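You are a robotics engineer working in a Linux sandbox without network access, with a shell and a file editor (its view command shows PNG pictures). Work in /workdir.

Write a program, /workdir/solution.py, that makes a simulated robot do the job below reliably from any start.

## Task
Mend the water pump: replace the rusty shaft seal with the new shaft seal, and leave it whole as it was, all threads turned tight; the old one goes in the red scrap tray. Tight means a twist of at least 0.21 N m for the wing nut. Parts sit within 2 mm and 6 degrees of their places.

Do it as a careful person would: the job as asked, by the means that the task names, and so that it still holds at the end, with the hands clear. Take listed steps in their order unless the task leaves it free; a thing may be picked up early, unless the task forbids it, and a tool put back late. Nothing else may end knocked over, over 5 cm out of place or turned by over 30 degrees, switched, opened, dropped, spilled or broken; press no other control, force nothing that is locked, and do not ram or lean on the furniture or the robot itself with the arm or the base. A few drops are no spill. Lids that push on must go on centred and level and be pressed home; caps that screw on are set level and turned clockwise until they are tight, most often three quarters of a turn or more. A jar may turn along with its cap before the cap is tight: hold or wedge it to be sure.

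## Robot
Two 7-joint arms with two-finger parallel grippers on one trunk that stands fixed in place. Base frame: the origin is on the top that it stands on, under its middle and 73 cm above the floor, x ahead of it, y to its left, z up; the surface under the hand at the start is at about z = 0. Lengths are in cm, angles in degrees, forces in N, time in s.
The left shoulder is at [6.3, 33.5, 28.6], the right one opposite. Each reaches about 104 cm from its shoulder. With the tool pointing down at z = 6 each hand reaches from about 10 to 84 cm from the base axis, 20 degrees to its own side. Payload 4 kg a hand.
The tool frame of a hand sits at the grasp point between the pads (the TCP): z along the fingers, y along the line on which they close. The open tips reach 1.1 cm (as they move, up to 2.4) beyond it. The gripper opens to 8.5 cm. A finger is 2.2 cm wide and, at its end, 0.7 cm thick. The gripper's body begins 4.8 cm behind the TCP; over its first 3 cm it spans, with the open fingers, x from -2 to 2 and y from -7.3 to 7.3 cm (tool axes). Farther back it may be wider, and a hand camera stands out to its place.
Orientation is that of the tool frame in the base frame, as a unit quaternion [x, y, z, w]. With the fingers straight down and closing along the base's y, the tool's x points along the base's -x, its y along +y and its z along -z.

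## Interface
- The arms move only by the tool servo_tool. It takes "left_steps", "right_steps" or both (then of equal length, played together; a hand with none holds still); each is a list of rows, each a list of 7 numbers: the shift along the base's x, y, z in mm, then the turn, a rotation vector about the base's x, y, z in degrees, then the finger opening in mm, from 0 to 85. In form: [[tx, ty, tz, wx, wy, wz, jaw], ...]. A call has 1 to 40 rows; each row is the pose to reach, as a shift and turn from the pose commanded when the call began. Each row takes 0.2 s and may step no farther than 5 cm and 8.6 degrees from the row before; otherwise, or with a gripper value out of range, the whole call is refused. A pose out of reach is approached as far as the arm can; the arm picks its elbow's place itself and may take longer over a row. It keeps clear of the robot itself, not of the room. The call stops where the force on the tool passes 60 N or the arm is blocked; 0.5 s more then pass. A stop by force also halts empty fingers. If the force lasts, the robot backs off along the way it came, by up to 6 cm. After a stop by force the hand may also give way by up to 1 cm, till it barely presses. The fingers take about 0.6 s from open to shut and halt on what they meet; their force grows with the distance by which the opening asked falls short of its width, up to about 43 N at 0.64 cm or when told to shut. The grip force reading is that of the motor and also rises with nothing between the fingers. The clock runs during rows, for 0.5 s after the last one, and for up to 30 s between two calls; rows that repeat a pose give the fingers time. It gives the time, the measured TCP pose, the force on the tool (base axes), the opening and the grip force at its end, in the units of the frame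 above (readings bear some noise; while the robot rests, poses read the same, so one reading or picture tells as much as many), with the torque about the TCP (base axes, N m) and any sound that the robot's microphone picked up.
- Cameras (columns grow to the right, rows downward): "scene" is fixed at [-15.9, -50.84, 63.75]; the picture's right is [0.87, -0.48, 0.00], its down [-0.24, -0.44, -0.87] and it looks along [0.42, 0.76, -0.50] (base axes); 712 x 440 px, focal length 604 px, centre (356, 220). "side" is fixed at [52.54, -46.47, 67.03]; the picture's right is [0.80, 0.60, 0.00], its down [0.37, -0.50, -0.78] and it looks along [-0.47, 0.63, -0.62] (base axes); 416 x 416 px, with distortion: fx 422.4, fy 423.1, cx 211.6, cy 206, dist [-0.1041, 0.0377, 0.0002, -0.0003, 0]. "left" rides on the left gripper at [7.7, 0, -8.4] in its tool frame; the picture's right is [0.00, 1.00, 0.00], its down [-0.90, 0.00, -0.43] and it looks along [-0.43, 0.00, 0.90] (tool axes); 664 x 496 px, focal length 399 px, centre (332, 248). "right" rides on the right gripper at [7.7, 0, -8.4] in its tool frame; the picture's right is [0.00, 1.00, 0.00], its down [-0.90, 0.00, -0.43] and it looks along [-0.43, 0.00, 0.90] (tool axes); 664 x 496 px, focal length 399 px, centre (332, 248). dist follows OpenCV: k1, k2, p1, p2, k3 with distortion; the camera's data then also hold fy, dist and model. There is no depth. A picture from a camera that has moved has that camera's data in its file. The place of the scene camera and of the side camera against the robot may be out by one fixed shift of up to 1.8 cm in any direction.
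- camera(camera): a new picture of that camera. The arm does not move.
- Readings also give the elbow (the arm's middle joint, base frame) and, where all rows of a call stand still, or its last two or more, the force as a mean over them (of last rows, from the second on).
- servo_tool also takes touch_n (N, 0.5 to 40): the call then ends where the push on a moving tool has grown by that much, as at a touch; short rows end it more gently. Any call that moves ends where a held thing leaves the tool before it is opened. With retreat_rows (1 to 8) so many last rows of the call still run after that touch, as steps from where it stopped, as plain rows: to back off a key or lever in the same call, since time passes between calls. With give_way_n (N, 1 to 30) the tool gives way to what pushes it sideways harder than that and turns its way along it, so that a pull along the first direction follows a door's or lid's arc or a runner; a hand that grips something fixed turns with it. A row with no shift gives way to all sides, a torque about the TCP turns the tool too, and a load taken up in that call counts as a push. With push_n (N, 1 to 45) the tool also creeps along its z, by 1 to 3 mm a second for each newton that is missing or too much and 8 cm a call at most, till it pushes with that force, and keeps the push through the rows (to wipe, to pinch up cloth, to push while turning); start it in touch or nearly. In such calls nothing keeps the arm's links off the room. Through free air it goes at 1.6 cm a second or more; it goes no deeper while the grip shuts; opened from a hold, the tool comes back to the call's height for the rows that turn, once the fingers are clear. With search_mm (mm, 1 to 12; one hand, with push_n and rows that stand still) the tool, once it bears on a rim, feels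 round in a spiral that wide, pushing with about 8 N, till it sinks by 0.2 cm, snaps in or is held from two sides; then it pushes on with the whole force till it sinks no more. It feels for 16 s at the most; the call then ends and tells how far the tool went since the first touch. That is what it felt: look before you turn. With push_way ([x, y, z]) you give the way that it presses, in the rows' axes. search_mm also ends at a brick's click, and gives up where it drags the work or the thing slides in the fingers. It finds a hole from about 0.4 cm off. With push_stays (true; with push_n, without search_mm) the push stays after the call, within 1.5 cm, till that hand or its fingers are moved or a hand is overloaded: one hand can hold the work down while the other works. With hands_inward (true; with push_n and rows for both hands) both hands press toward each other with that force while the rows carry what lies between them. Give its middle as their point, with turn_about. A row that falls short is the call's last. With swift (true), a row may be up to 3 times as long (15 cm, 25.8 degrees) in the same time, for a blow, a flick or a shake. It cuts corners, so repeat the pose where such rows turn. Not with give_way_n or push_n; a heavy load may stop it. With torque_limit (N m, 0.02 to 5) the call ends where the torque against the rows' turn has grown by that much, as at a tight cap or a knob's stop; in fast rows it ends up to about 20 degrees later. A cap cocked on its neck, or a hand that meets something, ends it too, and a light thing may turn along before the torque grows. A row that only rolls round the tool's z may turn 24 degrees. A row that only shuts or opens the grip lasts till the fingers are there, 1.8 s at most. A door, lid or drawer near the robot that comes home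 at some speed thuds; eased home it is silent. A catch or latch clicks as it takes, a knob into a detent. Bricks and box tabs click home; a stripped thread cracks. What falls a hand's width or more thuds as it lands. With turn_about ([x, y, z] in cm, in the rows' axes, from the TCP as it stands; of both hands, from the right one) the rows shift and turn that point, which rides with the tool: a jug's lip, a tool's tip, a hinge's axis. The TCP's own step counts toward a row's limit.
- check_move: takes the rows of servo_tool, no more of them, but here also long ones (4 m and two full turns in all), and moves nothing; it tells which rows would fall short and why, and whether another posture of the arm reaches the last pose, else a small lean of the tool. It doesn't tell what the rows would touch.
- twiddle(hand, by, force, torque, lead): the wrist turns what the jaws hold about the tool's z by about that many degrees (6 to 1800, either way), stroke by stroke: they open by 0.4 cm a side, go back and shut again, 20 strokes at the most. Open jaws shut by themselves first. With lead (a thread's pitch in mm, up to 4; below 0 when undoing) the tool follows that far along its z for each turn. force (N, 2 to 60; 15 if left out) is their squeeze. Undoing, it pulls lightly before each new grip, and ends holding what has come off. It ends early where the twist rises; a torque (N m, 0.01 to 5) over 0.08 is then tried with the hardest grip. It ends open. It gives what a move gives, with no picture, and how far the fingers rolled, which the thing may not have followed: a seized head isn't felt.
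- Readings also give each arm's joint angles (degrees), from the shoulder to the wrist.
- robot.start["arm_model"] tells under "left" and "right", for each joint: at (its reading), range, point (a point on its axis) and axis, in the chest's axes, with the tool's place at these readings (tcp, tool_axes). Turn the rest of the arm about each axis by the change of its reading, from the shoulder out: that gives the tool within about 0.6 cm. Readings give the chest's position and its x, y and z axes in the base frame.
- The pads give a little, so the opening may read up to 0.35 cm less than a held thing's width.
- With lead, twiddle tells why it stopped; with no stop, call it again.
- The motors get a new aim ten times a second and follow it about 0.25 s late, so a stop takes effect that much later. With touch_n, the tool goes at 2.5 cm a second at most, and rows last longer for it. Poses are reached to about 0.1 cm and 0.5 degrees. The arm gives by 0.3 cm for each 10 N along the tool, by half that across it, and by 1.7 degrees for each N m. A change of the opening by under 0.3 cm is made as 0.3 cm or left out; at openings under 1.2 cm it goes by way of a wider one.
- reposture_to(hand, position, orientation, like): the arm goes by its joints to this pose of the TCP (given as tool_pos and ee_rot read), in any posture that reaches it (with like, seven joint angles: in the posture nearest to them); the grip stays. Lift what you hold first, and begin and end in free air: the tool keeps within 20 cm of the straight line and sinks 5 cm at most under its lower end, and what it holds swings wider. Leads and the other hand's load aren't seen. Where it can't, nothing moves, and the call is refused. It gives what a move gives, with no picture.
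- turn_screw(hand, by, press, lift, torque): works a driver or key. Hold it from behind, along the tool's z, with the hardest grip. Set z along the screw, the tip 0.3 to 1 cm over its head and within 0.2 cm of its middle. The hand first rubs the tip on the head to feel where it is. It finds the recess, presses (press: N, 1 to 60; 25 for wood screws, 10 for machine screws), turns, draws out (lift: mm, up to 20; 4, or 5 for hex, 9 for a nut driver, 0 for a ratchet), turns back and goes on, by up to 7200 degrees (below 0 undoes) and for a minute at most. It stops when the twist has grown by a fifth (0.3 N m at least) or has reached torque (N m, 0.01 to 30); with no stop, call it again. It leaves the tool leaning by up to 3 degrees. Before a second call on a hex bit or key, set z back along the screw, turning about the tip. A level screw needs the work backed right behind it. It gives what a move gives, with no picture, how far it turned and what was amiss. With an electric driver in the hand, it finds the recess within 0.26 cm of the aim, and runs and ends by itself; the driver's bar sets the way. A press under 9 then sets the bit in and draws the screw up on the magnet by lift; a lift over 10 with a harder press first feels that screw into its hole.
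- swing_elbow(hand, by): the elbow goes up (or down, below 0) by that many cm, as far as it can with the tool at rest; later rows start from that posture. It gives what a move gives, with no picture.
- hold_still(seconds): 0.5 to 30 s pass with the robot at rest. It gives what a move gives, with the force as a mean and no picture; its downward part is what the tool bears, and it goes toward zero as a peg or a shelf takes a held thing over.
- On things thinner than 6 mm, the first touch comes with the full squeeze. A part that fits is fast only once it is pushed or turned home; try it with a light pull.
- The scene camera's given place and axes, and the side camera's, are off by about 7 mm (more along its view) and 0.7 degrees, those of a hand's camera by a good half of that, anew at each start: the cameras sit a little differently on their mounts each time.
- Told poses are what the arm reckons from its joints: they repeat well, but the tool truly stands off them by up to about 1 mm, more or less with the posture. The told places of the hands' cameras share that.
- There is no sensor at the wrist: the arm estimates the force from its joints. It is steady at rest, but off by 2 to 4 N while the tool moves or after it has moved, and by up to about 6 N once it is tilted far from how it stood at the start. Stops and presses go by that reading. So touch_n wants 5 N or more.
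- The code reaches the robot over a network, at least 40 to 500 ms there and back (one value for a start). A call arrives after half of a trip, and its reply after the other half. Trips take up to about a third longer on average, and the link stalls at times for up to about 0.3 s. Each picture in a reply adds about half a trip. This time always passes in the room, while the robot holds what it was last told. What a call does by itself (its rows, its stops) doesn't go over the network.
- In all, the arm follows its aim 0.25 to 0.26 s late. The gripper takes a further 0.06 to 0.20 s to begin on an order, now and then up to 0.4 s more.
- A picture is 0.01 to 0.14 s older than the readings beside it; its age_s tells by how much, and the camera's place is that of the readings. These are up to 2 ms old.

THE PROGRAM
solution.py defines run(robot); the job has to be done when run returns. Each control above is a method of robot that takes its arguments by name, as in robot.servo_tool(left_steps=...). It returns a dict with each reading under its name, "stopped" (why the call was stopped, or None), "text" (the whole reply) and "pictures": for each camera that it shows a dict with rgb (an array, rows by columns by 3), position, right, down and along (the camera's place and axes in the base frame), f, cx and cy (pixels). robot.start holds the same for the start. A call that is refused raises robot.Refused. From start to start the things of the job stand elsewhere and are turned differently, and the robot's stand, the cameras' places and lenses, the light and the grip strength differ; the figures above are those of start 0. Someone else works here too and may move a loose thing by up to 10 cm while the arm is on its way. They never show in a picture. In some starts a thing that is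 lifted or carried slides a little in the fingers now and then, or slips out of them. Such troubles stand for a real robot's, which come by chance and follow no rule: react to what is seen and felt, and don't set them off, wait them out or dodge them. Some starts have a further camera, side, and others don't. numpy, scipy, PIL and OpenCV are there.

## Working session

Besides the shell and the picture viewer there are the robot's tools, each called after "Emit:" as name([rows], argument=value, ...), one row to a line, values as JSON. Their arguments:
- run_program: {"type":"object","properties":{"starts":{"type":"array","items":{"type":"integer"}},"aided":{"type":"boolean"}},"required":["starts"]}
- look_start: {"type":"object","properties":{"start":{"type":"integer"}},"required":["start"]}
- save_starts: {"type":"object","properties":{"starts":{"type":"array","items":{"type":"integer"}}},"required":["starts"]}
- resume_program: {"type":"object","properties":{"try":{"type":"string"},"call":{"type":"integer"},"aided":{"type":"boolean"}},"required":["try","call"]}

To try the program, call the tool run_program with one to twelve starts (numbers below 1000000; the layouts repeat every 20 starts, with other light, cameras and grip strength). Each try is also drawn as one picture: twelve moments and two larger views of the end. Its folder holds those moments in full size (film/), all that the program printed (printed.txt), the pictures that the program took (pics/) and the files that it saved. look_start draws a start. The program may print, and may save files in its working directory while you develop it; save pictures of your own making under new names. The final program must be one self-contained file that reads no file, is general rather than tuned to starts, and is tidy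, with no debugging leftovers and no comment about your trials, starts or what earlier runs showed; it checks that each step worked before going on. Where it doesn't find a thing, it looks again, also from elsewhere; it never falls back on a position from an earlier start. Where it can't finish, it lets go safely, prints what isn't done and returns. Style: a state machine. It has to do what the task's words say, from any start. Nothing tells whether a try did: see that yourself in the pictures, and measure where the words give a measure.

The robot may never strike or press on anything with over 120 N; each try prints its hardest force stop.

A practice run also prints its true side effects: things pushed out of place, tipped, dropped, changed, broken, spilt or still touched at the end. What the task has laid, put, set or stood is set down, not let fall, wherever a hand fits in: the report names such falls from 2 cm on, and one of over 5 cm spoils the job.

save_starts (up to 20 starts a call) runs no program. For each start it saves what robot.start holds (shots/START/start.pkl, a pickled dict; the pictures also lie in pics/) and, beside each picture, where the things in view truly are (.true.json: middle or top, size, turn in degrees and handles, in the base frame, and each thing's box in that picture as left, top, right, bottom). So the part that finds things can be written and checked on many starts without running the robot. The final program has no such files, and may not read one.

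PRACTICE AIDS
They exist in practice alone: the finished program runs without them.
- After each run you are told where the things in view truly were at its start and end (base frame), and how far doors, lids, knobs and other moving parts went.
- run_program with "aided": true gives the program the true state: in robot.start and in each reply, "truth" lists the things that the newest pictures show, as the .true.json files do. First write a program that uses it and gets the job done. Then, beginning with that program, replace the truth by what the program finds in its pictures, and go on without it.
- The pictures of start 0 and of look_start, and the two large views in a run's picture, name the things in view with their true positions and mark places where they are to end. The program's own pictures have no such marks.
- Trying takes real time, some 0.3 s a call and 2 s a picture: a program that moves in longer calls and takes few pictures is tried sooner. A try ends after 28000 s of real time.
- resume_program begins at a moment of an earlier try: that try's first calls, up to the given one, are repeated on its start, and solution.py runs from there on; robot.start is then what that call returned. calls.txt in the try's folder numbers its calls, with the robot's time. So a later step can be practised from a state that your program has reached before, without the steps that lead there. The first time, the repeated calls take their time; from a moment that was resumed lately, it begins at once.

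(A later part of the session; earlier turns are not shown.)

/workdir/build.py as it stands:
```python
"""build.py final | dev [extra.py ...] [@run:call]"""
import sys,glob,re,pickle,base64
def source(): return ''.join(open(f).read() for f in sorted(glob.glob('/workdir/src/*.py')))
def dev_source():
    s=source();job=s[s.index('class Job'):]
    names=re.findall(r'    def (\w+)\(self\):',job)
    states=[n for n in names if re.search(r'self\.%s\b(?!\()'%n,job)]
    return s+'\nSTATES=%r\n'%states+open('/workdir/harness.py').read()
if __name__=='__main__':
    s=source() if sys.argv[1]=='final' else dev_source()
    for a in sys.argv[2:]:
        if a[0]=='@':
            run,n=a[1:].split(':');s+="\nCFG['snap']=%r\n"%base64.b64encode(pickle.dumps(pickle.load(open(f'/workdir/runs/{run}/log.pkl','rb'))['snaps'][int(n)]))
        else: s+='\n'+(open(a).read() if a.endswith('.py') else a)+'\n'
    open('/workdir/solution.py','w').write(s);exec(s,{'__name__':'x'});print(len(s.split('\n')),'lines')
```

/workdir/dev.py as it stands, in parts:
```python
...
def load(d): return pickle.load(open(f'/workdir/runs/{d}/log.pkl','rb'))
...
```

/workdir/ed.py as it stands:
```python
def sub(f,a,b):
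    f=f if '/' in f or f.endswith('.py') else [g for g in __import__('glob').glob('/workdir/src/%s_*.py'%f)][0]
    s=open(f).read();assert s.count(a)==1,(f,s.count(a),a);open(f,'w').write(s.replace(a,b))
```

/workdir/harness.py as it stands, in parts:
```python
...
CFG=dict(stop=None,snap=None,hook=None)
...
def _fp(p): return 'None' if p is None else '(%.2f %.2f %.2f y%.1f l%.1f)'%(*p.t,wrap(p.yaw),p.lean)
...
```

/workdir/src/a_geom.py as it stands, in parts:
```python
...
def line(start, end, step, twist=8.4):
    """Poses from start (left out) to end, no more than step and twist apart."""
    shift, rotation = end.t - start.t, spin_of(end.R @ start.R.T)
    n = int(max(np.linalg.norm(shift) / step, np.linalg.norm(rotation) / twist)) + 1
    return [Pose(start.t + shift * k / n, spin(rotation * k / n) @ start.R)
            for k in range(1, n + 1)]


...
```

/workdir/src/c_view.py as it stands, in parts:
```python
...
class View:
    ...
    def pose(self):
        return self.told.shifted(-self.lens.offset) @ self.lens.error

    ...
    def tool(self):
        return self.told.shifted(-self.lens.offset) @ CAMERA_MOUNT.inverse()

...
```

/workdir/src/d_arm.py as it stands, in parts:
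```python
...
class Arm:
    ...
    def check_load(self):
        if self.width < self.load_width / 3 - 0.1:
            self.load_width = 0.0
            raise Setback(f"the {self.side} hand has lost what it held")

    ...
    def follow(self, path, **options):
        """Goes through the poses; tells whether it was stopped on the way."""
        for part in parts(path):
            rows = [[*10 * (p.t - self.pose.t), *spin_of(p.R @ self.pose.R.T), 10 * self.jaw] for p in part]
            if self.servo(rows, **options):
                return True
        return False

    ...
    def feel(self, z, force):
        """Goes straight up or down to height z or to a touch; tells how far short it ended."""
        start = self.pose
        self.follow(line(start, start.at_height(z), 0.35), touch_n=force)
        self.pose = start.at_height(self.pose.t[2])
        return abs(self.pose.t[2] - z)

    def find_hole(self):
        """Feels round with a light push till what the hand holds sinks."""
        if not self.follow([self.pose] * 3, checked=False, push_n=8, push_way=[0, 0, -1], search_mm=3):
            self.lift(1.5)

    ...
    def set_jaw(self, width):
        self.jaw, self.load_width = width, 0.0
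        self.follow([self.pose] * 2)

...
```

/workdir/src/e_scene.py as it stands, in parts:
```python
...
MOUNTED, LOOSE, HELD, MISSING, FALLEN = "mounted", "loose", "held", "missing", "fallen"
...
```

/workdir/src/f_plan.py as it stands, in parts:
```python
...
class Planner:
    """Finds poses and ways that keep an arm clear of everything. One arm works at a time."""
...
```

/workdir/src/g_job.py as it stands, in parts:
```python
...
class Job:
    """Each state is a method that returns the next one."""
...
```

```bash
cd /workdir && ls runs | tail -14 && cat calls.py && cat odd.py && awk 'length>120' src/*.py | wc -l && awk 'length>110' src/*.py | wc -l
```

```text
024_start53
024_start56
025_start60
025_start61
025_start63
025_start64
025_start65
025_start66
025_start67
025_start69
025_start70
025_start71
025_start79
025_start86
import sys,pickle,numpy as np
from scipy.spatial.transform import Rotation as R
np.set_printoptions(suppress=True,precision=2,linewidth=200)
L=pickle.load(open(f'/workdir/runs/{sys.argv[1]}/log.pkl','rb'))['log']
for i in range(int(sys.argv[2]),int(sys.argv[3])+1):
    n,a,r=L[i-1];h='right' if 'right_steps' in a or a.get('hand')=='right' else 'left';s=a.get(h+'_steps')
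    o={k:v for k,v in a.items() if 'steps' not in k and k not in('like','orientation','push_way','hand','position')}
    if isinstance(r,str) or n in('camera','check_move'): print(i,n,o,r if isinstance(r,str) else '');continue
    m=R.from_quat(r[h+'_ee_rot']).as_matrix()
    print(i,n[:5],(len(s),*np.round(s[-1],1).tolist()) if s else '',o or '','->t%.0f'%r['t'],r[h+'_tool_pos'],'ax',np.degrees(m[:2,2]).round(1),'y%.1f'%np.degrees(np.arctan2(-m[0,1],m[1,1])),'F',r[h+'_contact_force'],'w',r[h+'_width'],'g',r[h+'_grasp_force'],(r['stopped'] or '')[:40])
import sys,re,glob,os
num=lambda s:[float(x) for x in re.findall(r'-?\d+\.?\d*',s)]
for d in sorted(sum((glob.glob(f'/workdir/runs/{a}') for a in sys.argv[1:]),[]),key=lambda d:num(d)):
    T=[l for l in open(d+'/printed.txt').read().split('\n') if l];st='';o=[];tw=[];seen={}
    for l in T:
        l=l.replace('; the commanded pose is now the measured one','').replace(' wing nut',' nut').replace('servo_tool ','').replace('the left tool went since the first touch','went').strip();show=True
        if l[0]=='[':
            st=l.split()[0]+l.split()[1];show=l.startswith(('[search','[let_go'))
            l=l.split('(')[0]
        elif 'took a twist' in l: tw+=num(l);show=False
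        elif ' hold ' in l:
            a=num(l.split('slid')[1]);show='False' in l or max(map(abs,a[:3]))>.16 or max(map(abs,a[3:5]))>1.5 or a[6]<.6 or len(a)>11 and (a[11]>2 or max(map(abs,a[7:10]))>.17)
            l=re.sub(r'\(.*?\) ','',l)
        elif ' inspect ' in l: a=num(l.split(')')[1]);show=a[0]<.55 or max(map(abs,a[1:4]),default=0)>.19
        elif l.startswith('feel'): show=num(l)[0]>1.0 and not (1.35<num(l)[0]<1.65 and num(l)[1]<14)
        elif l.startswith('drive'): show=abs(num(l)[1])>2 and 'undo' not in st or num(l)[2]>19
        elif l.startswith(('calibrated','The pump is m')) or 'survey' in st and 'missing -> loose' in l or 'undo' in st and 'held thing' in l: show=False
        if show: o.append('   '+st+' '+re.sub(' +',' ',l)[:150])
    print(os.path.basename(d),tw,T[-1][:60]);[print(x) for x in o[:int(os.environ.get("N",14))]]
0
21
```

```bash
cd /workdir && cat > t20.py <<'E'
import glob,pickle,re,sys,numpy as np
from scipy.spatial.transform import Rotation as R
np.set_printoptions(suppress=True,precision=2,linewidth=200)
for d in sorted(sum((glob.glob(f'runs/{a}') for a in sys.argv[1:]),[])):
    try: L=pickle.load(open(d+'/log.pkl','rb'))['log']
    except Exception: continue
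    T=[l for l in open(d+'/printed.txt') if l.startswith('[mount]')]
    idx=[(int(l.split()[1][1:]),' '.join(l.split()[5:7])) for l in T]
    for i,(n,a,r) in enumerate(L):
        if 'search_mm' in a and not isinstance(r,str):
            nm=[x for k,x in idx if k<=i][-1]
            p0=np.array(L[i-1][2]['left_tool_pos']);p1=np.array(r['left_tool_pos']);M=R.from_quat(r['left_ee_rot']).as_matrix()
            pa=np.array(L[i-2][2]['left_tool_pos'])
            ex=[l for l in r['text'].split('\n') if l and not l.startswith(('t:','left_','right_','chest'))]
            print(d[5:],i+1,nm,'z0 %.2f'%p0[2],'base',p1-pa,'tool',(p1-pa)[:2]@M[:2,:2],'F0',L[i-1][2]['left_contact_force'],(r['stopped'] or '')[:60])
E
python3 t20.py '025_*' '020_*' '018_*' | cut -c1-210
```

```text
018_start1004 192 new seal z0 16.41 base [-0.09  0.01 -4.12] tool [-0.05 -0.07] F0 [-1.4, -1.8, -1.1] stopped in row 3 (left hand): it sank and bears again, or is
018_start127 198 new seal z0 16.36 base [-0.02  0.07 -4.11] tool [-0.05  0.05] F0 [0.2, -1.3, 0.2] stopped in row 3 (left hand): it sank and bears again, or is
018_start127 365 second wing z0 18.31 base [-0.07  0.06 -1.88] tool [0.05 0.07] F0 [-0.7, -0.6, 1.1] stopped in row 3 (left hand): it sank and bears again, or is
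018_start300009 199 new seal z0 16.80 base [ 0.    0.13 -1.94] tool [ 0.12 -0.03] F0 [-1.4, 0.6, 2.1] stopped in row 3 (left hand): it sank and bears again, or is
018_start300009 206 new seal z0 16.65 base [ 0.    0.12 -4.11] tool [ 0.11 -0.03] F0 [0.7, 1.0, 0.3] stopped in row 3 (left hand): it sank and bears again, or is
018_start5005 369 second wing z0 18.31 base [-0.07  0.02 -1.84] tool [0.06 0.05] F0 [0.8, 0.2, 2.1] stopped in row 3 (left hand): it sank and bears again, or is
018_start55 203 new seal z0 16.45 base [ 0.02  0.03 -4.09] tool [-0.04 -0.01] F0 [-0.9, 2.4, 0.8] stopped in row 3 (left hand): it sank and bears again, or is
018_start55 260 first wing z0 18.21 base [ 0.05  0.09 -2.01] tool [-0.08  0.07] F0 [-1.6, 0.4, 1.4] stopped in row 3 (left hand): it sank and bears again, or is
020_start1004 218 new seal z0 16.42 base [-0.04 -0.08 -4.06] tool [-0.09  0.01] F0 [0.7, -2.3, 0.0] stopped in row 3 (left hand): it sank and bears again, or is
020_start34 192 new seal z0 16.53 base [-0.09 -0.04 -4.07] tool [0.08 0.05] F0 [-0.1, 1.7, -0.3] stopped in row 3 (left hand): it sank and bears again, or is
020_start39 200 new seal z0 16.61 base [-0.1  -0.15 -3.9 ] tool [ 0.18 -0.  ] F0 [-1.5, -1.6, 0.5] stopped in row 3 (left hand): it sank and bears again, or is
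020_start39 255 first wing z0 18.26 base [ 0.15  0.04 -1.85] tool [ 0.15 -0.01] F0 [1.1, -0.5, 0.7] stopped in row 3 (left hand): it sank and bears again, or is
020_start39 374 second wing z0 18.31 base [ 0.17  0.08 -1.86] tool [ 0.18 -0.03] F0 [0.9, -0.5, 0.7] stopped in row 3 (left hand): it sank and bears again, or is
020_start42 197 new seal z0 16.42 base [-0.01  0.04 -4.06] tool [-0.03  0.03] F0 [-0.6, 1.8, 0.0] stopped in row 3 (left hand): it sank and bears again, or is
025_start60 196 new seal z0 16.44 base [ 0.    0.09 -3.94] tool [ 0.09 -0.01] F0 [-0.5, 1.2, 0.7] stopped in row 3 (left hand): it sank and bears again, or is
025_start61 253 first wing z0 18.22 base [-0.08 -0.03 -2.03] tool [-0.09  0.  ] F0 [-2.0, -0.1, -0.4] 
025_start61 260 first wing z0 18.13 base [-0.19 -0.06 -2.03] tool [-0.2  -0.01] F0 [0.1, 0.6, -1.6] stopped in row 3 (left hand): it sank and bears again, or is
025_start63 363 second wing z0 18.24 base [ 0.04  0.08 -1.94] tool [-0.08  0.04] F0 [-0.3, 2.4, 1.0] stopped in row 3 (left hand): it sank and bears again, or is
025_start64 372 second wing z0 18.27 base [-0.02  0.07 -2.17] tool [-0.01  0.07] F0 [-0.6, 1.0, -0.4] 
025_start64 379 second wing z0 18.12 base [ 0.17  0.07 -2.06] tool [-0.18 -0.02] F0 [0.4, 1.7, 0.2] stopped in row 3 (left hand): it sank and bears again, or is
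025_start65 197 new seal z0 16.44 base [-0.12 -0.06 -3.99] tool [-0.1  -0.09] F0 [0.9, -0.1, 1.3] stopped in row 3 (left hand): it sank and bears again, or is
025_start70 248 first wing z0 18.34 base [ 0.01  0.04 -1.9 ] tool [-0.02  0.03] F0 [-0.4, 0.8, -1.1] stopped in row 3 (left hand): it sank and bears again, or is
025_start71 246 new seal z0 16.44 base [ 0.04  0.06 -4.16] tool [-0.07  0.  ] F0 [-1.2, 1.0, 2.2] stopped in row 3 (left hand): it sank and bears again, or is
025_start79 374 second wing z0 18.30 base [-0.06 -0.04 -2.03] tool [-0.07  0.02] F0 [-2.8, -0.7, -0.3] 
025_start79 381 second wing z0 18.16 base [-0.28  0.05 -1.98] tool [-0.27 -0.09] F0 [-0.6, -1.7, 2.7] stopped in row 3 (left hand): it sank and bears again, or is
```

```bash
cd /workdir && python3 calls.py 025_start61 248 264 | cut -c1-230; python3 - <<'E'
import pickle
L=pickle.load(open('/workdir/runs/025_start61/log.pkl','rb'))['log']
print([l for l in L[252][2]['text'].split('\n') if l and not l.startswith(('t:','left_','right_','chest'))])
E
grep -n -A12 'line_up.*first wing' runs/025_start61/printed.txt | head -30 | cut -c1-220; python3 calls.py 025_start79 370 384 | cut -c1-230
```

```text
248 servo (18, 0.4, 95.1, 158.0, -0.0, -0.0, 79.5, 0.0)  ->t592 [24.03, -12.54, 20.59] ax [0.1 0.2] y-161.4 F [-1.8, 0.5, -0.9] w 3.15 g 39.3 
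249 repos   ->t594 [24.04, -12.59, 20.62] ax [-0.   0.2] y-161.4 F [0.1, 1.1, -1.5] w 3.15 g 40.2 
250 camera {'camera': 'left'} 
251 servo (2, 1.0, 0.2, -14.0, 0.0, 0.0, 1.6, 0.0)  ->t596 [24.14, -12.51, 19.16] ax [ 0.2 -0.1] y-159.6 F [-0.6, -0.7, -0.9] w 3.15 g 39.9 
252 servo (7, 0.0, 0.0, -24.0, 0.0, 0.0, 0.0, 0.0) {'touch_n': 7} ->t598 [24.12, -12.57, 18.22] ax [ 0.1 -0.1] y-159.6 F [-2.0, -0.1, -0.4] w 3.15 g 39.9 stopped in row 5 (left hand): the force 
253 servo (3, 0.0, 0.0, 0.0, 0.0, 0.0, 0.0, 0.0) {'push_n': 8, 'search_mm': 3} ->t616 [24.06, -12.54, 17.13] ax [-0.2  0.1] y-159.5 F [-0.6, -0.4, 9.8] w 3.15 g 40.0 
254 servo (2, 0.0, 0.0, 15.0, 0.0, 0.0, 0.0, 0.0)  ->t616 [24.0, -12.36, 18.18] ax [-0.1 -0. ] y-159.6 F [0.0, -0.2, -0.3] w 3.15 g 40.0 
255 servo (4, 0.0, 0.0, 24.4, 0.0, 0.0, 0.0, 0.0)  ->t618 [24.01, -12.39, 20.61] ax [-0.2  0.1] y-159.6 F [0.5, 0.8, -1.2] w 3.15 g 39.7 
256 servo (2, 1.5, -1.7, 0.0, 0.0, -0.1, 0.0, 0.0)  ->t619 [24.15, -12.57, 20.57] ax [-0.2  0.1] y-159.6 F [0.5, 0.4, -2.1] w 3.15 g 39.7 
257 camera {'camera': 'left'} 
258 servo (2, 1.2, 0.6, -14.0, 0.0, 0.0, 0.2, 0.0)  ->t622 [24.26, -12.46, 19.18] ax [-0.2  0.1] y-159.1 F [1.2, 0.6, -1.5] w 3.15 g 39.2 
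259 servo (7, 0.0, 0.0, -24.0, 0.0, 0.0, 0.0, 0.0) {'touch_n': 7} ->t623 [24.18, -12.49, 18.13] ax [-0.2  0.1] y-159.1 F [0.1, 0.6, -1.6] w 3.15 g 40.1 stopped in row 6 (left hand): the force 
260 servo (3, 0.0, 0.0, 0.0, 0.0, 0.0, 0.0, 0.0) {'push_n': 8, 'search_mm': 3} ->t626 [24.07, -12.52, 17.15] ax [-0.2 -0. ] y-159.1 F [-1.6, 0.4, -1.7] w 3.15 g 39.7 stopped in row 3 (left hand): it sank an
261 servo (2, 0.0, 0.0, 0.0, 0.0, 0.0, 0.0, 45.0)  ->t628 [24.07, -12.52, 17.15] ax [-0.2 -0. ] y-159.1 F [-1.0, 1.4, -1.9] w 4.52 g 0.0 
262 servo (4, 0.0, 0.0, 50.0, 0.0, 0.0, 0.0, 45.0)  ->t629 [24.08, -12.5, 22.19] ax [-0.1 -0.1] y-159.1 F [1.3, -1.0, -0.5] w 4.52 g 0.1 
263 camera {'camera': 'left'} 
264 servo (2, 0.0, 0.0, 0.0, 0.0, 0.0, 0.0, 45.0)  ->t631 [24.08, -12.5, 22.17] ax [-0.2 -0. ] y-159.1 F [1.2, -1.2, -0.4] w 4.52 g 0.1 
["left joints allow a turn about the tool's z of: [310.0, -120.0]", 'the left tool went since the first touch: [0.01, 0.0, -0.15]']
101:[line_up] #249 t594 cpu43 left first wing nut pump (24.05 -12.55 20.62 y-161.2 l180.0) w3.15
102-   pic35 hold True (23.92 -12.59 17.98 y17.0 l0.2) slid [-0.11 -0.01 -0.  ] [-0.01  0.    1.63] s0.79 
103-[mount] #250 t594 cpu45 left first wing nut pump (24.05 -12.55 20.62 y-161.2 l180.0) w3.15
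104-   feel short 1.40 at z 18.22 [-2.0, -0.1, -0.4]
105-   >> #253 servo_tool the left tool went since the first touch: [0.01, 0.0, -0.15]
106-[carry] #255 t618 cpu45 left first wing nut pump (24.00 -12.36 20.62 y-159.6 l179.9) w3.15
107:[line_up] #256 t619 cpu45 left first wing nut pump (24.15 -12.53 20.62 y-159.6 l180.0) w3.15
108-   pic36 hold True (23.94 -12.59 17.95 y18.7 l0.2) slid [-0.11  0.   -0.  ] [-0.    0.    0.19] s0.82 
109-[mount] #257 t619 cpu46 left first wing nut pump (24.15 -12.53 20.62 y-159.6 l180.0) w3.15
110-   feel short 1.31 at z 18.13 [0.1, 0.6, -1.6]
111-   >> #260 servo_tool the left tool went since the first touch: [-0.11, -0.01, -0.95] | stopped in row 3 (left hand): it sank and bears again, or is held from two sides; the commanded pose is now the measured one
112-   pic37 inspect first wing nut (24.02 -12.57 14.73 y20.3 l0.0) s0.71 
113-[choose] #263 t629 cpu47 left first wing nut pump (24.08 -12.50 22.19 y-159.1 l179.8) w4.52
114-[start_thread] #263 t629 cpu47 left first wing nut pump (24.08 -12.50 22.19 y-159.1 l179.8) w4.52
115-   pic38 inspect first wing nut (24.05 -12.56 14.72 y18.7 l0.0) s0.70 
116-   pic39 inspect first wing nut (24.06 -12.56 14.60 y15.5 l0.0) s0.75 
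117-[run_down] #275 t646 cpu49 left first wing nut pump (24.05 -12.56 21.19 y13.8 l180.0) w4.52
118-   pic40 inspect first wing nut (24.05 -12.54 14.67 y15.4 l0.0) s0.69 
119-   pic41 inspect first wing nut (24.07 -12.56 14.11 y-56.0 l0.0) s0.69 
370 servo (18, 0.1, -93.6, 158.0, 0.1, -0.0, -84.5, 0.0)  ->t812 [19.0, -6.43, 20.63] ax [0.1 0.1] y-164.6 F [0.2, -0.1, 0.7] w 3.17 g 35.7 
371 camera {'camera': 'left'} 
372 servo (2, 0.8, 0.4, -14.0, 0.0, -0.0, 0.6, 0.0)  ->t814 [19.08, -6.33, 19.21] ax [0.1 0.1] y-164.0 F [-0.7, 0.4, 1.9] w 3.17 g 35.5 
373 servo (7, 0.0, 0.0, -24.0, 0.0, 0.0, 0.0, 0.0) {'touch_n': 7} ->t816 [19.06, -6.41, 18.3] ax [0.1 0.1] y-164.0 F [-2.8, -0.7, -0.3] w 3.17 g 35.6 stopped in row 5 (left hand): the force 
374 servo (3, 0.0, 0.0, 0.0, 0.0, 0.0, 0.0, 0.0) {'push_n': 8, 'search_mm': 3} ->t833 [19.02, -6.37, 17.18] ax [ 0. -1.] y-163.4 F [-9.3, -5.7, 6.8] w 3.17 g 35.2 
375 servo (2, 0.0, 0.0, 15.0, 0.0, 0.0, 0.0, 0.0)  ->t834 [19.5, -5.98, 18.36] ax [ 0.2 -0.7] y-163.9 F [-1.6, -0.8, -1.3] w 3.17 g 36.1 
376 servo (3, 0.0, 0.0, 22.6, 0.0, 0.0, 0.0, 0.0)  ->t835 [19.61, -6.03, 20.66] ax [ 0.3 -0.8] y-163.9 F [0.0, -0.1, -0.2] w 3.17 g 35.9 
377 servo (2, -4.4, -3.8, 0.0, 0.7, 0.2, -0.1, 0.0)  ->t837 [19.16, -6.4, 20.64] ax [0.3 0. ] y-163.9 F [-0.3, 0.8, 1.2] w 3.17 g 35.9 
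378 camera {'camera': 'left'} 
379 servo (2, 1.6, 0.1, -14.0, -0.0, -0.0, -7.4, 0.0)  ->t839 [19.3, -6.43, 19.17] ax [0.3 0.1] y-171.3 F [-1.4, 0.6, 3.0] w 3.17 g 35.8 
380 servo (7, 0.0, 0.0, -24.0, 0.0, 0.0, 0.0, 0.0) {'touch_n': 7} ->t840 [19.27, -6.43, 18.16] ax [0.3 0. ] y-171.3 F [-0.6, -1.7, 2.7] w 3.17 g 36.0 stopped in row 6 (left hand): the force 
381 servo (3, 0.0, 0.0, 0.0, 0.0, 0.0, 0.0, 0.0) {'push_n': 8, 'search_mm': 3} ->t843 [19.02, -6.38, 17.19] ax [ 0.4 -0.1] y-171.3 F [-2.0, 0.2, 4.6] w 3.17 g 35.3 stopped in row 3 (left hand): it sank an
382 servo (2, 0.0, 0.0, 0.0, 0.0, 0.0, 0.0, 45.0)  ->t844 [19.02, -6.38, 17.19] ax [ 0.4 -0.1] y-171.3 F [-1.3, 0.8, 4.0] w 4.54 g 0.0 
383 servo (4, 0.0, 0.0, 50.0, 0.0, 0.0, 0.0, 45.0)  ->t846 [19.04, -6.36, 22.2] ax [ 0.5 -0.2] y-171.3 F [-1.2, 0.9, -0.4] w 4.54 g 0.1 
384 camera {'camera': 'left'} 
```

```bash
cd /workdir && python3 - <<'E'
from ed import sub
sub('g',"""        if arm.feel(tool.t[2] - 0.5, 7) > 0.9:
            arm.find_hole()""","""        if all(arm.feel(tool.t[2] - 0.5, force) > 0.9 for force in (7, 9)):
            arm.find_hole()""")
E
cat > x_drop.py <<'E'
# practice drops: opens the gripper on the way; skips the threading to save time
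def hook(j):
    g=np.random.default_rng(int(abs(j.arms[0].pose.t[0])*1000+abs(j.arms[1].pose.t[1])*100)+SEED);drops=Counter()
    steer=Planner.steer
    def st(p,a,tools,load):
        import sys
        f=sys._getframe(2)
        if f.f_code.co_name=='carry' and len(tools)>1 and j.sure_hold and j.thing.state==HELD:
            key=(j.thing.name,j.scene.old_seal.state==MOUNTED)
            drops[key]+=1
            if drops[key]<=NDROP and g.random()<PDROP.get(j.thing.name.split()[-1],0):
                n=g.integers(1,len(tools)+1);steer(p,a,tools[:n],load);w=a.load_width;a.load_width=0
                print('DROP',j.thing.name,_fp(a.pose))
                a.jaw=a.width+g.uniform(.3,1.5)
                a.follow(line(a.pose,tools[min(n,len(tools)-1)],3.2)+[tools[min(n,len(tools)-1)]]*2,checked=False);a.set_jaw(0);a.load_width=w;a.check_load();tools=tools[n:] or tools[-1:]
        return steer(p,a,tools,load)
    Planner.steer=st
    def start_thread(j):
        j.thing.threaded=j.thing.tight=True;return j.choose
    if SKIP: Job.start_thread=start_thread
CFG['hook']=hook;SEED=0;NDROP=1;SKIP=True;PDROP=dict(nut=.6,cover=.4,impeller=.5,seal=.9)
E
python3 build.py dev && cat smoke.py && timeout 200 python3 smoke.py | tail -3
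```

```text
1927 lines
# runs the built solution.py on a recorded log
import replay,sys
G={};exec(open('/workdir/solution.py').read(),G)
if 'CFG' in G: G['CFG']['offline']=True
try: G['run'](replay.Replay(sys.argv[1] if len(sys.argv)>1 else '025_start60'))
except replay._Stop: pass
[withdraw] #448 t980 cpu70 left second wing nut pump (23.93 -1.36 21.62 y48.8 l180.0) w4.48
[report] #450 t988 cpu70 left second wing nut pump (23.93 -1.36 30.00 y48.8 l180.0) w4.48
The pump is mended.
```

Emit:
run_program(starts=[62,68,72,73,74,75,96,77,78,106,87,99])

```text
start 62: the program ran to its end; ended at 1131 s after 460 calls; force stops 0; side effects: none; picture: runs/026_start62/film.png
truly, at the start (base frame, cm): new shaft seal middle [12.9, -2.7, 0.8], turned 51.0 degrees; brass impeller middle [29.0, -12.0, 13.2], turned -90.0 degrees; pump cover middle [27.8, -12.0, 13.4], turned -90.0 degrees; wing nut middle [29.0, -6.4, 15.0], turned -90.0 degrees; wing nut middle [29.0, -17.6, 15.0], turned -90.0 degrees; red scrap tray top [32.6, 18.6, 0.4], turned -82.0 degrees; leaflet middle [54.3, -14.1, 13.3], turned -88.0 degrees; red scrap tray middle [32.6, 18.6, 1.5], turned -82.0 degrees
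truly, at the end (base frame, cm): new shaft seal middle [29.0, -12.0, 11.5], turned 77.0 degrees; brass impeller middle [29.0, -12.0, 13.2], turned -88.0 degrees; pump cover middle [27.8, -12.0, 13.4], turned -90.0 degrees; wing nut middle [29.0, -6.4, 15.0], turned -99.0 degrees; wing nut middle [29.0, -17.6, 15.0], turned 72.0 degrees; rusty shaft seal middle [32.7, 18.5, 1.2], turned -50.0 degrees; red scrap tray top [32.6, 18.6, 0.4], turned -82.0 degrees; leaflet middle [54.3, -14.1, 13.3], turned -88.0 degrees; red scrap tray middle [32.6, 18.6, 1.5], turned -82.0 degrees
 -4 left 0 g13.0 0.54 [0.4, -0.3, 0.7]
   drive -4 left 0 g17.1 0.52 [0.3, -1.7, 1.6]
   pic52 inspect second wing nut (29.00 -6.36 14.07 y170.9 l0.0) s0.65 
The second wing nut took a twist of 0.39 N m.
[choose] #458 t1122 cpu66 left second wing nut pump (28.99 -6.37 21.67 y53.5 l180.0) w4.52
[withdraw] #458 t1122 cpu66 left second wing nut pump (28.99 -6.37 21.67 y53.5 l180.0) w4.52
[report] #460 t1131 cpu66 left second wing nut pump (28.99 -6.37 30.00 y53.5 l180.0) w4.52
The pump is mended.

start 68: the program ran to its end; ended at 1034 s after 468 calls; force stops 0; side effects: none; picture: runs/026_start68/film.png
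truly, at the start (base frame, cm): new shaft seal middle [27.0, 6.3, 0.8], turned -72.0 degrees; brass impeller middle [24.0, -7.0, 13.2], turned -90.0 degrees; pump cover middle [22.8, -7.0, 13.4], turned -90.0 degrees; wing nut middle [24.0, -1.4, 15.0], turned -90.0 degrees; wing nut middle [24.0, -12.6, 15.0], turned -90.0 degrees; red scrap tray top [12.5, 16.3, 0.4], turned 63.0 degrees; leaflet middle [44.9, 5.1, 13.3], turned -84.0 degrees
truly, at the end (base frame, cm): new shaft seal middle [24.0, -7.0, 11.5], turned -88.0 degrees; brass impeller middle [24.0, -7.0, 13.2], turned -88.0 degrees; pump cover middle [22.8, -7.1, 13.4], turned -90.0 degrees; wing nut middle [24.0, -1.4, 15.0], turned -104.0 degrees; wing nut middle [24.0, -12.6, 15.0], turned -109.0 degrees; rusty shaft seal middle [11.7, 13.9, 1.2], turned -70.0 degrees; red scrap tray top [12.5, 16.3, 0.4], turned 63.0 degrees; leaflet middle [44.9, 5.1, 13.3], turned -84.0 degrees; red scrap tray middle [12.5, 16.3, 1.5], turned 63.0 degrees
left 0 g13.1 0.56 [-0.1, -0.2, -0.2]
   drive -4 left 0 g17.6 0.62 [-0.4, -0.4, -0.1]
   pic56 inspect second wing nut (24.06 -1.45 14.12 y165.9 l0.0) s0.61 
The second wing nut took a twist of 0.36 N m.
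[choose] #466 t1026 cpu82 left second wing nut pump (24.07 -1.42 21.68 y46.8 l180.0) w4.49
[withdraw] #466 t1026 cpu82 left second wing nut pump (24.07 -1.42 21.68 y46.8 l180.0) w4.49
[report] #468 t1034 cpu82 left second wing nut pump (24.07 -1.42 30.00 y46.8 l180.0) w4.49
The pump is mended.

start 72: the program ran to its end; ended at 1043 s after 457 calls; force stops 0; side effects: none; picture: runs/026_start72/film.png
truly, at the start (base frame, cm): new shaft seal middle [33.1, -28.4, 0.8], turned -3.0 degrees; brass impeller middle [24.0, -17.0, 13.2], turned -90.0 degrees; pump cover middle [22.8, -17.0, 13.4], turned -90.0 degrees; wing nut middle [24.0, -11.4, 15.0], turned -90.0 degrees; wing nut middle [24.0, -22.6, 15.0], turned -90.0 degrees; red scrap tray top [23.8, 4.1, 0.4], turned -169.0 degrees; leaflet middle [51.8, -24.5, 13.3], turned -101.0 degrees
truly, at the end (base frame, cm): new shaft seal middle [24.0, -17.0, 11.5], turned -1.0 degrees; brass impeller middle [24.0, -17.0, 13.2], turned -88.0 degrees; pump cover middle [22.8, -17.0, 13.4], turned -90.0 degrees; wing nut middle [24.0, -11.4, 15.0], turned -110.0 degrees; wing nut middle [24.0, -22.6, 15.0], turned 67.0 degrees; rusty shaft seal middle [23.8, 4.0, 1.2], turned -90.0 degrees; red scrap tray top [23.8, 4.1, 0.4], turned -169.0 degrees; red scrap tray middle [23.8, 4.1, 1.5], turned -169.0 degrees; leaflet middle [51.8, -24.5, 13.3], turned -101.0 degrees
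eft 0 g13.9 0.55 [-0.6, -0.2, 1.5]
   drive -4 left 0 g15.1 0.48 [-0.8, 0.3, 0.3]
   pic51 inspect second wing nut (23.95 -11.37 14.02 y160.6 l0.0) s0.64 
The second wing nut took a twist of 0.26 N m.
[choose] #455 t1034 cpu63 left second wing nut pump (23.91 -11.34 21.68 y41.2 l180.0) w4.51
[withdraw] #455 t1034 cpu63 left second wing nut pump (23.91 -11.34 21.68 y41.2 l180.0) w4.51
[report] #457 t1042 cpu63 left second wing nut pump (23.91 -11.34 30.00 y41.2 l180.0) w4.51
The pump is mended.

start 73: the program ran to its end; ended at 1050 s after 460 calls; force stops 0; side effects: none; picture: runs/026_start73/film.png
truly, at the start (base frame, cm): new shaft seal middle [25.2, -25.6, 0.8], turned 52.0 degrees; pump cover middle [22.8, -12.0, 13.4], turned -90.0 degrees; wing nut middle [24.0, -6.4, 15.0], turned -90.0 degrees; wing nut middle [24.0, -17.6, 15.0], turned -90.0 degrees; red scrap tray top [20.8, 6.7, 0.4], turned 83.0 degrees; leaflet middle [50.7, -20.5, 13.3], turned -76.0 degrees
truly, at the end (base frame, cm): new shaft seal middle [24.0, -12.0, 11.5], turned 55.0 degrees; brass impeller middle [24.0, -12.0, 13.2], turned -88.0 degrees; pump cover middle [22.8, -12.0, 13.4], turned -90.0 degrees; wing nut middle [24.0, -6.4, 15.0], turned -108.0 degrees; wing nut middle [24.0, -17.6, 15.0], turned 69.0 degrees; rusty shaft seal middle [20.7, 6.6, 1.2], turned -90.0 degrees; red scrap tray top [20.8, 6.7, 0.4], turned 83.0 degrees; red scrap tray middle [20.8, 6.7, 1.5], turned 83.0 degrees; leaflet middle [50.7, -20.5, 13.3], turned -76.0 degrees
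 -4 left 0 g13.8 0.37 [1.0, 0.8, -1.5]
   drive -4 left 0 g14.6 0.34 [1.1, 0.3, -2.2]
   pic51 inspect second wing nut (23.99 -6.46 14.03 y162.2 l0.0) s0.65 
The second wing nut took a twist of 0.35 N m.
[choose] #458 t1042 cpu65 left second wing nut pump (23.99 -6.43 21.67 y43.7 l180.0) w4.49
[withdraw] #458 t1042 cpu65 left second wing nut pump (23.99 -6.43 21.67 y43.7 l180.0) w4.49
[report] #460 t1050 cpu65 left second wing nut pump (23.99 -6.43 30.00 y43.7 l180.0) w4.49
The pump is mended.

start 74: the program ran to its end; ended at 1096 s after 461 calls; force stops 0; side effects: none; picture: runs/026_start74/film.png
truly, at the start (base frame, cm): new shaft seal middle [31.7, 8.1, 0.8], turned -150.0 degrees; brass impeller middle [24.0, -7.0, 13.2], turned -90.0 degrees; pump cover middle [22.8, -7.0, 13.4], turned -90.0 degrees; wing nut middle [24.0, -1.4, 15.0], turned -90.0 degrees; wing nut middle [24.0, -12.6, 15.0], turned -90.0 degrees; red scrap tray top [35.2, 21.8, 0.4], turned -52.0 degrees; leaflet middle [46.2, -14.7, 13.3], turned -92.0 degrees; red scrap tray middle [35.2, 21.8, 1.5], turned -52.0 degrees
truly, at the end (base frame, cm): new shaft seal middle [24.0, -7.0, 11.5], turned -127.0 degrees; brass impeller middle [24.0, -7.0, 13.2], turned -88.0 degrees; pump cover middle [22.8, -7.0, 13.4], turned -90.0 degrees; wing nut middle [24.0, -1.4, 15.0], turned 73.0 degrees; wing nut middle [24.0, -12.6, 15.0], turned 63.0 degrees; rusty shaft seal middle [35.1, 21.7, 1.2], turned -50.0 degrees; red scrap tray top [35.2, 21.8, 0.4], turned -52.0 degrees; leaflet middle [46.2, -14.7, 13.3], turned -92.0 degrees; red scrap tray middle [35.2, 21.8, 1.5], turned -52.0 degrees
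 -4 left 0 g13.9 0.61 [1.0, 1.5, -0.2]
   drive -4 left 0 g14.7 0.65 [-0.2, 0.6, 0.9]
   pic51 inspect second wing nut (23.97 -1.41 14.08 y162.9 l0.0) s0.66 
The second wing nut took a twist of 0.35 N m.
[choose] #459 t1088 cpu65 left second wing nut pump (23.99 -1.45 21.66 y42.7 l180.0) w4.56
[withdraw] #459 t1088 cpu65 left second wing nut pump (23.99 -1.45 21.66 y42.7 l180.0) w4.56
[report] #461 t1096 cpu65 left second wing nut pump (23.99 -1.45 30.00 y42.7 l180.0) w4.56
The pump is mended.

start 75: the program ran to its end; ended at 1199 s after 481 calls; force stops 0; side effects: none; picture: runs/026_start75/film.png
truly, at the start (base frame, cm): new shaft seal middle [29.5, -29.5, 0.8], turned -38.0 degrees; brass impeller middle [29.0, -17.0, 13.2], turned -90.0 degrees; pump cover middle [27.8, -17.0, 13.4], turned -90.0 degrees; wing nut middle [29.0, -11.4, 15.0], turned -90.0 degrees; wing nut middle [29.0, -22.6, 15.0], turned -90.0 degrees; red scrap tray top [23.3, 8.7, 0.4], turned -69.0 degrees; leaflet middle [53.8, -7.4, 13.3], turned -97.0 degrees
truly, at the end (base frame, cm): brass impeller middle [29.0, -17.0, 13.2], turned -88.0 degrees; pump cover middle [27.8, -17.0, 13.4], turned -90.0 degrees; wing nut middle [29.0, -11.4, 15.0], turned 78.0 degrees; wing nut middle [29.0, -22.6, 15.0], turned 76.0 degrees; rusty shaft seal middle [23.4, 8.5, 1.2], turned -70.0 degrees; red scrap tray top [23.3, 8.7, 0.4], turned -69.0 degrees; leaflet middle [53.8, -7.4, 13.3], turned -97.0 degrees; red scrap tray middle [23.3, 8.7, 1.5], turned -69.0 degrees
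t 0 g12.5 0.45 [-1.2, 0.5, 1.6]
   drive -4 left 0 g16.4 0.46 [-1.6, 1.4, 1.5]
   pic56 inspect second wing nut (28.98 -11.42 14.10 y-12.3 l0.0) s0.67 
The second wing nut took a twist of 0.37 N m.
[choose] #479 t1191 cpu103 left second wing nut pump (28.99 -11.42 21.66 y50.6 l180.0) w4.48
[withdraw] #479 t1191 cpu103 left second wing nut pump (28.99 -11.42 21.66 y50.6 l180.0) w4.48
[report] #481 t1199 cpu103 left second wing nut pump (28.99 -11.42 30.00 y50.6 l180.0) w4.48
The pump is mended.

start 96: the program ran to its end; ended at 1035 s after 462 calls; force stops 0; side effects: none; picture: runs/026_start96/film.png
truly, at the start (base frame, cm): new shaft seal middle [37.9, -6.4, 0.8], turned -130.0 degrees; brass impeller middle [29.0, -12.0, 13.2], turned -90.0 degrees; pump cover middle [27.8, -12.0, 13.4], turned -90.0 degrees; wing nut middle [29.0, -6.4, 15.0], turned -90.0 degrees; wing nut middle [29.0, -17.6, 15.0], turned -90.0 degrees; red scrap tray top [30.3, 10.4, 0.4], turned -68.0 degrees; leaflet middle [56.9, -18.5, 13.3], turned -96.0 degrees; red scrap tray middle [30.3, 10.4, 1.5], turned -68.0 degrees
truly, at the end (base frame, cm): brass impeller middle [29.0, -12.0, 13.2], turned -88.0 degrees; pump cover middle [27.8, -12.0, 13.4], turned -90.0 degrees; wing nut middle [29.0, -6.4, 15.0], turned -100.0 degrees; wing nut middle [29.0, -17.6, 15.0], turned -100.0 degrees; rusty shaft seal middle [30.3, 10.4, 1.2], turned -71.0 degrees; red scrap tray top [30.3, 10.4, 0.4], turned -68.0 degrees; red scrap tray middle [30.3, 10.4, 1.5], turned -68.0 degrees; leaflet middle [56.9, -18.5, 13.3], turned -96.0 degrees
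 left 0 g13.6 0.31 [-0.5, -0.2, 0.5]
   drive -4 left 0 g14.6 0.29 [0.5, 1.3, 0.6]
   pic54 inspect second wing nut (28.98 -6.23 14.11 y170.4 l0.0) s0.65 
The second wing nut took a twist of 0.38 N m.
[choose] #460 t1027 cpu123 left second wing nut pump (28.98 -6.21 21.68 y53.4 l180.0) w4.48
[withdraw] #460 t1027 cpu123 left second wing nut pump (28.98 -6.21 21.68 y53.4 l180.0) w4.48
[report] #462 t1035 cpu123 left second wing nut pump (28.98 -6.21 30.00 y53.4 l180.0) w4.48
The pump is mended.

start 77: the program ran to its end; ended at 1086 s after 471 calls; force stops 0; side effects: none; picture: runs/026_start77/film.png
truly, at the start (base frame, cm): new shaft seal middle [14.3, -14.8, 0.8], turned -79.0 degrees; pump cover middle [27.8, -12.0, 13.4], turned -90.0 degrees; wing nut middle [29.0, -6.4, 15.0], turned -90.0 degrees; wing nut middle [29.0, -17.6, 15.0], turned -90.0 degrees; red scrap tray top [24.7, 9.4, 0.4], turned 128.0 degrees; leaflet middle [57.4, 0.8, 13.3], turned -90.0 degrees; red scrap tray middle [24.7, 9.4, 1.5], turned 128.0 degrees
truly, at the end (base frame, cm): new shaft seal middle [29.0, -12.0, 11.5], turned -8.0 degrees; brass impeller middle [29.0, -12.0, 13.2], turned -88.0 degrees; pump cover middle [27.8, -11.9, 13.4], turned -90.0 degrees; wing nut middle [29.0, -6.4, 15.0], turned 76.0 degrees; wing nut middle [29.0, -17.6, 15.0], turned 70.0 degrees; rusty shaft seal middle [24.6, 9.3, 1.2], turned -70.0 degrees; red scrap tray top [24.7, 9.4, 0.4], turned 128.0 degrees; red scrap tray middle [24.7, 9.4, 1.5], turned 128.0 degrees; leaflet middle [57.4, 0.8, 13.3], turned -90.0 degrees
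4 left -0 g14.0 0.43 [-1.0, 0.7, 0.2]
   drive -4 left 0 g14.9 0.52 [-0.7, 0.6, -0.1]
   pic51 inspect second wing nut (28.99 -6.29 14.01 y166.0 l0.0) s0.65 
The second wing nut took a twist of 0.34 N m.
[choose] #469 t1078 cpu67 left second wing nut pump (28.97 -6.35 21.65 y45.5 l180.0) w4.47
[withdraw] #469 t1078 cpu67 left second wing nut pump (28.97 -6.35 21.65 y45.5 l180.0) w4.47
[report] #471 t1086 cpu67 left second wing nut pump (28.97 -6.35 30.00 y45.5 l180.0) w4.47
The pump is mended.

start 78: the program ran to its end; ended at 988 s after 459 calls; force stops 0; side effects: none; picture: runs/026_start78/film.png
truly, at the start (base frame, cm): new shaft seal middle [18.2, -6.4, 0.8], turned -144.0 degrees; brass impeller middle [29.0, -17.0, 13.2], turned -90.0 degrees; pump cover middle [27.8, -17.0, 13.4], turned -90.0 degrees; wing nut middle [29.0, -11.4, 15.0], turned -90.0 degrees; wing nut middle [29.0, -22.6, 15.0], turned -90.0 degrees; red scrap tray top [27.0, 7.8, 0.4], turned -57.0 degrees; leaflet middle [59.0, -9.0, 13.3], turned -94.0 degrees
truly, at the end (base frame, cm): new shaft seal middle [29.0, -17.0, 11.5], turned -132.0 degrees; brass impeller middle [29.0, -17.0, 13.2], turned -88.0 degrees; pump cover middle [27.8, -17.0, 13.4], turned -90.0 degrees; wing nut middle [29.0, -11.4, 15.0], turned -101.0 degrees; wing nut middle [29.0, -22.6, 15.0], turned 71.0 degrees; rusty shaft seal middle [27.0, 7.8, 1.2], turned -70.0 degrees; red scrap tray top [27.0, 7.8, 0.4], turned -57.0 degrees; red scrap tray middle [27.0, 7.8, 1.5], turned -57.0 degrees; leaflet middle [59.0, -9.0, 13.3], turned -94.0 degrees
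4 left 0 g13.9 0.45 [0.2, -0.1, 1.1]
   drive -4 left -0 g14.7 0.47 [0.4, 0.5, -1.1]
   pic51 inspect second wing nut (29.01 -11.39 14.05 y169.3 l0.0) s0.64 
The second wing nut took a twist of 0.32 N m.
[choose] #457 t980 cpu66 left second wing nut pump (29.01 -11.37 21.77 y50.6 l180.0) w4.49
[withdraw] #457 t980 cpu66 left second wing nut pump (29.01 -11.37 21.77 y50.6 l180.0) w4.49
[report] #459 t988 cpu66 left second wing nut pump (29.01 -11.37 30.00 y50.6 l180.0) w4.49
The pump is mended.

start 106: the program ran to its end; ended at 1101 s after 490 calls; force stops 0; side effects: none; picture: runs/026_start106/film.png
truly, at the start (base frame, cm): new shaft seal middle [14.9, -25.6, 0.8], turned 119.0 degrees; brass impeller middle [19.0, -17.0, 13.2], turned -90.0 degrees; pump cover middle [17.8, -17.0, 13.4], turned -90.0 degrees; wing nut middle [19.0, -11.4, 15.0], turned -90.0 degrees; wing nut middle [19.0, -22.6, 15.0], turned -90.0 degrees; red scrap tray top [16.7, 3.0, 0.4], turned 17.0 degrees; leaflet middle [42.1, -19.8, 13.3], turned -72.0 degrees
truly, at the end (base frame, cm): new shaft seal middle [19.0, -17.0, 11.5], turned 121.0 degrees; brass impeller middle [19.0, -17.0, 13.2], turned -88.0 degrees; pump cover middle [17.8, -17.0, 13.4], turned -90.0 degrees; wing nut middle [19.0, -11.4, 15.0], turned -121.0 degrees; wing nut middle [19.0, -22.6, 15.0], turned -124.0 degrees; rusty shaft seal middle [16.8, 2.6, 1.2], turned -89.0 degrees; red scrap tray top [16.7, 3.0, 0.4], turned 17.0 degrees; leaflet middle [42.1, -19.8, 13.3], turned -72.0 degrees; red scrap tray middle [16.7, 3.0, 1.5], turned 17.0 degrees
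eft 0 g13.7 0.57 [1.5, 0.8, -2.0]
   drive -4 left 0 g15.1 0.67 [-0.3, 3.0, -0.7]
   pic54 inspect second wing nut (19.07 -11.47 14.01 y149.1 l0.0) s0.58 
The second wing nut took a twist of 0.34 N m.
[choose] #488 t1092 cpu80 left second wing nut pump (19.05 -11.45 21.69 y27.6 l180.0) w4.51
[withdraw] #488 t1092 cpu80 left second wing nut pump (19.05 -11.45 21.69 y27.6 l180.0) w4.51
[report] #490 t1101 cpu80 left second wing nut pump (19.05 -11.45 30.00 y27.6 l180.0) w4.51
The pump is mended.

start 87: the program ran to its end; ended at 1173 s after 487 calls; force stops 0; side effects: none; picture: runs/026_start87/film.png
truly, at the start (base frame, cm): new shaft seal middle [4.0, -16.1, 0.8], turned 170.0 degrees; pump cover middle [17.8, -17.0, 13.4], turned -90.0 degrees; wing nut middle [19.0, -11.4, 15.0], turned -90.0 degrees; wing nut middle [19.0, -22.6, 15.0], turned -90.0 degrees; red scrap tray top [14.3, 13.0, 0.4], turned -112.0 degrees; leaflet middle [45.6, -19.4, 13.3], turned -78.0 degrees
truly, at the end (base frame, cm): new shaft seal middle [19.0, -17.0, 11.5], turned -159.0 degrees; brass impeller middle [19.0, -17.0, 13.2], turned 146.0 degrees; pump cover middle [17.8, -17.0, 13.4], turned -90.0 degrees; wing nut middle [19.0, -11.4, 15.0], turned 62.0 degrees; wing nut middle [19.0, -22.6, 15.0], turned 55.0 degrees; rusty shaft seal middle [13.2, 10.6, 1.2], turned -90.0 degrees; red scrap tray top [14.3, 13.0, 0.4], turned -112.0 degrees; leaflet middle [45.6, -19.4, 13.3], turned -78.0 degrees; red scrap tray middle [14.3, 13.0, 1.5], turned -112.0 degrees
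left 0 g14.4 0.45 [2.5, 1.8, 0.7]
   drive -4 left -0 g15.2 0.75 [2.2, 2.0, -0.2]
   pic53 inspect second wing nut (19.03 -11.36 14.10 y152.0 l0.0) s0.65 
The second wing nut took a twist of 0.35 N m.
[choose] #485 t1164 cpu94 left second wing nut pump (19.02 -11.35 21.63 y31.5 l180.0) w4.47
[withdraw] #485 t1164 cpu94 left second wing nut pump (19.02 -11.35 21.63 y31.5 l180.0) w4.47
[report] #487 t1172 cpu94 left second wing nut pump (19.02 -11.35 30.00 y31.5 l180.0) w4.47
The pump is mended.

start 99: the program ran to its end; ended at 1023 s after 473 calls; force stops 0; side effects: none; picture: runs/026_start99/film.png
truly, at the start (base frame, cm): new shaft seal middle [6.0, -16.3, 0.8], turned 164.0 degrees; pump cover middle [17.8, -12.0, 13.4], turned -90.0 degrees; wing nut middle [19.0, -6.4, 15.0], turned -90.0 degrees; wing nut middle [19.0, -17.6, 15.0], turned -90.0 degrees; red scrap tray top [24.0, 17.9, 0.4], turned -52.0 degrees; leaflet middle [46.1, -5.7, 13.3], turned -96.0 degrees
truly, at the end (base frame, cm): new shaft seal middle [19.0, -12.0, 11.5], turned -151.0 degrees; brass impeller middle [19.0, -12.0, 13.2], turned -88.0 degrees; pump cover middle [17.8, -12.0, 13.4], turned -90.0 degrees; wing nut middle [19.0, -6.4, 15.0], turned 62.0 degrees; wing nut middle [19.0, -17.6, 15.0], turned -113.0 degrees; rusty shaft seal middle [23.9, 17.7, 1.2], turned -170.0 degrees; red scrap tray top [24.0, 17.9, 0.4], turned -52.0 degrees; leaflet middle [46.1, -5.7, 13.3], turned -96.0 degrees; red scrap tray middle [24.0, 17.9, 1.5], turned -52.0 degrees
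ommanded pose is now the measured one
   drive -18 left 0 g22.3 0.57 [1.6, 1.7, -0.4]
   pic52 inspect second wing nut (19.04 -6.42 14.00 y151.8 l0.0) s0.67 
The second wing nut took a twist of 0.46 N m.
[choose] #471 t1015 cpu66 left second wing nut pump (18.97 -6.46 21.77 y33.6 l179.7) w4.51
[withdraw] #471 t1015 cpu66 left second wing nut pump (18.97 -6.46 21.77 y33.6 l179.7) w4.51
[report] #473 t1023 cpu66 left second wing nut pump (18.97 -6.46 30.00 y33.6 l179.7) w4.51
The pump is mended.
```

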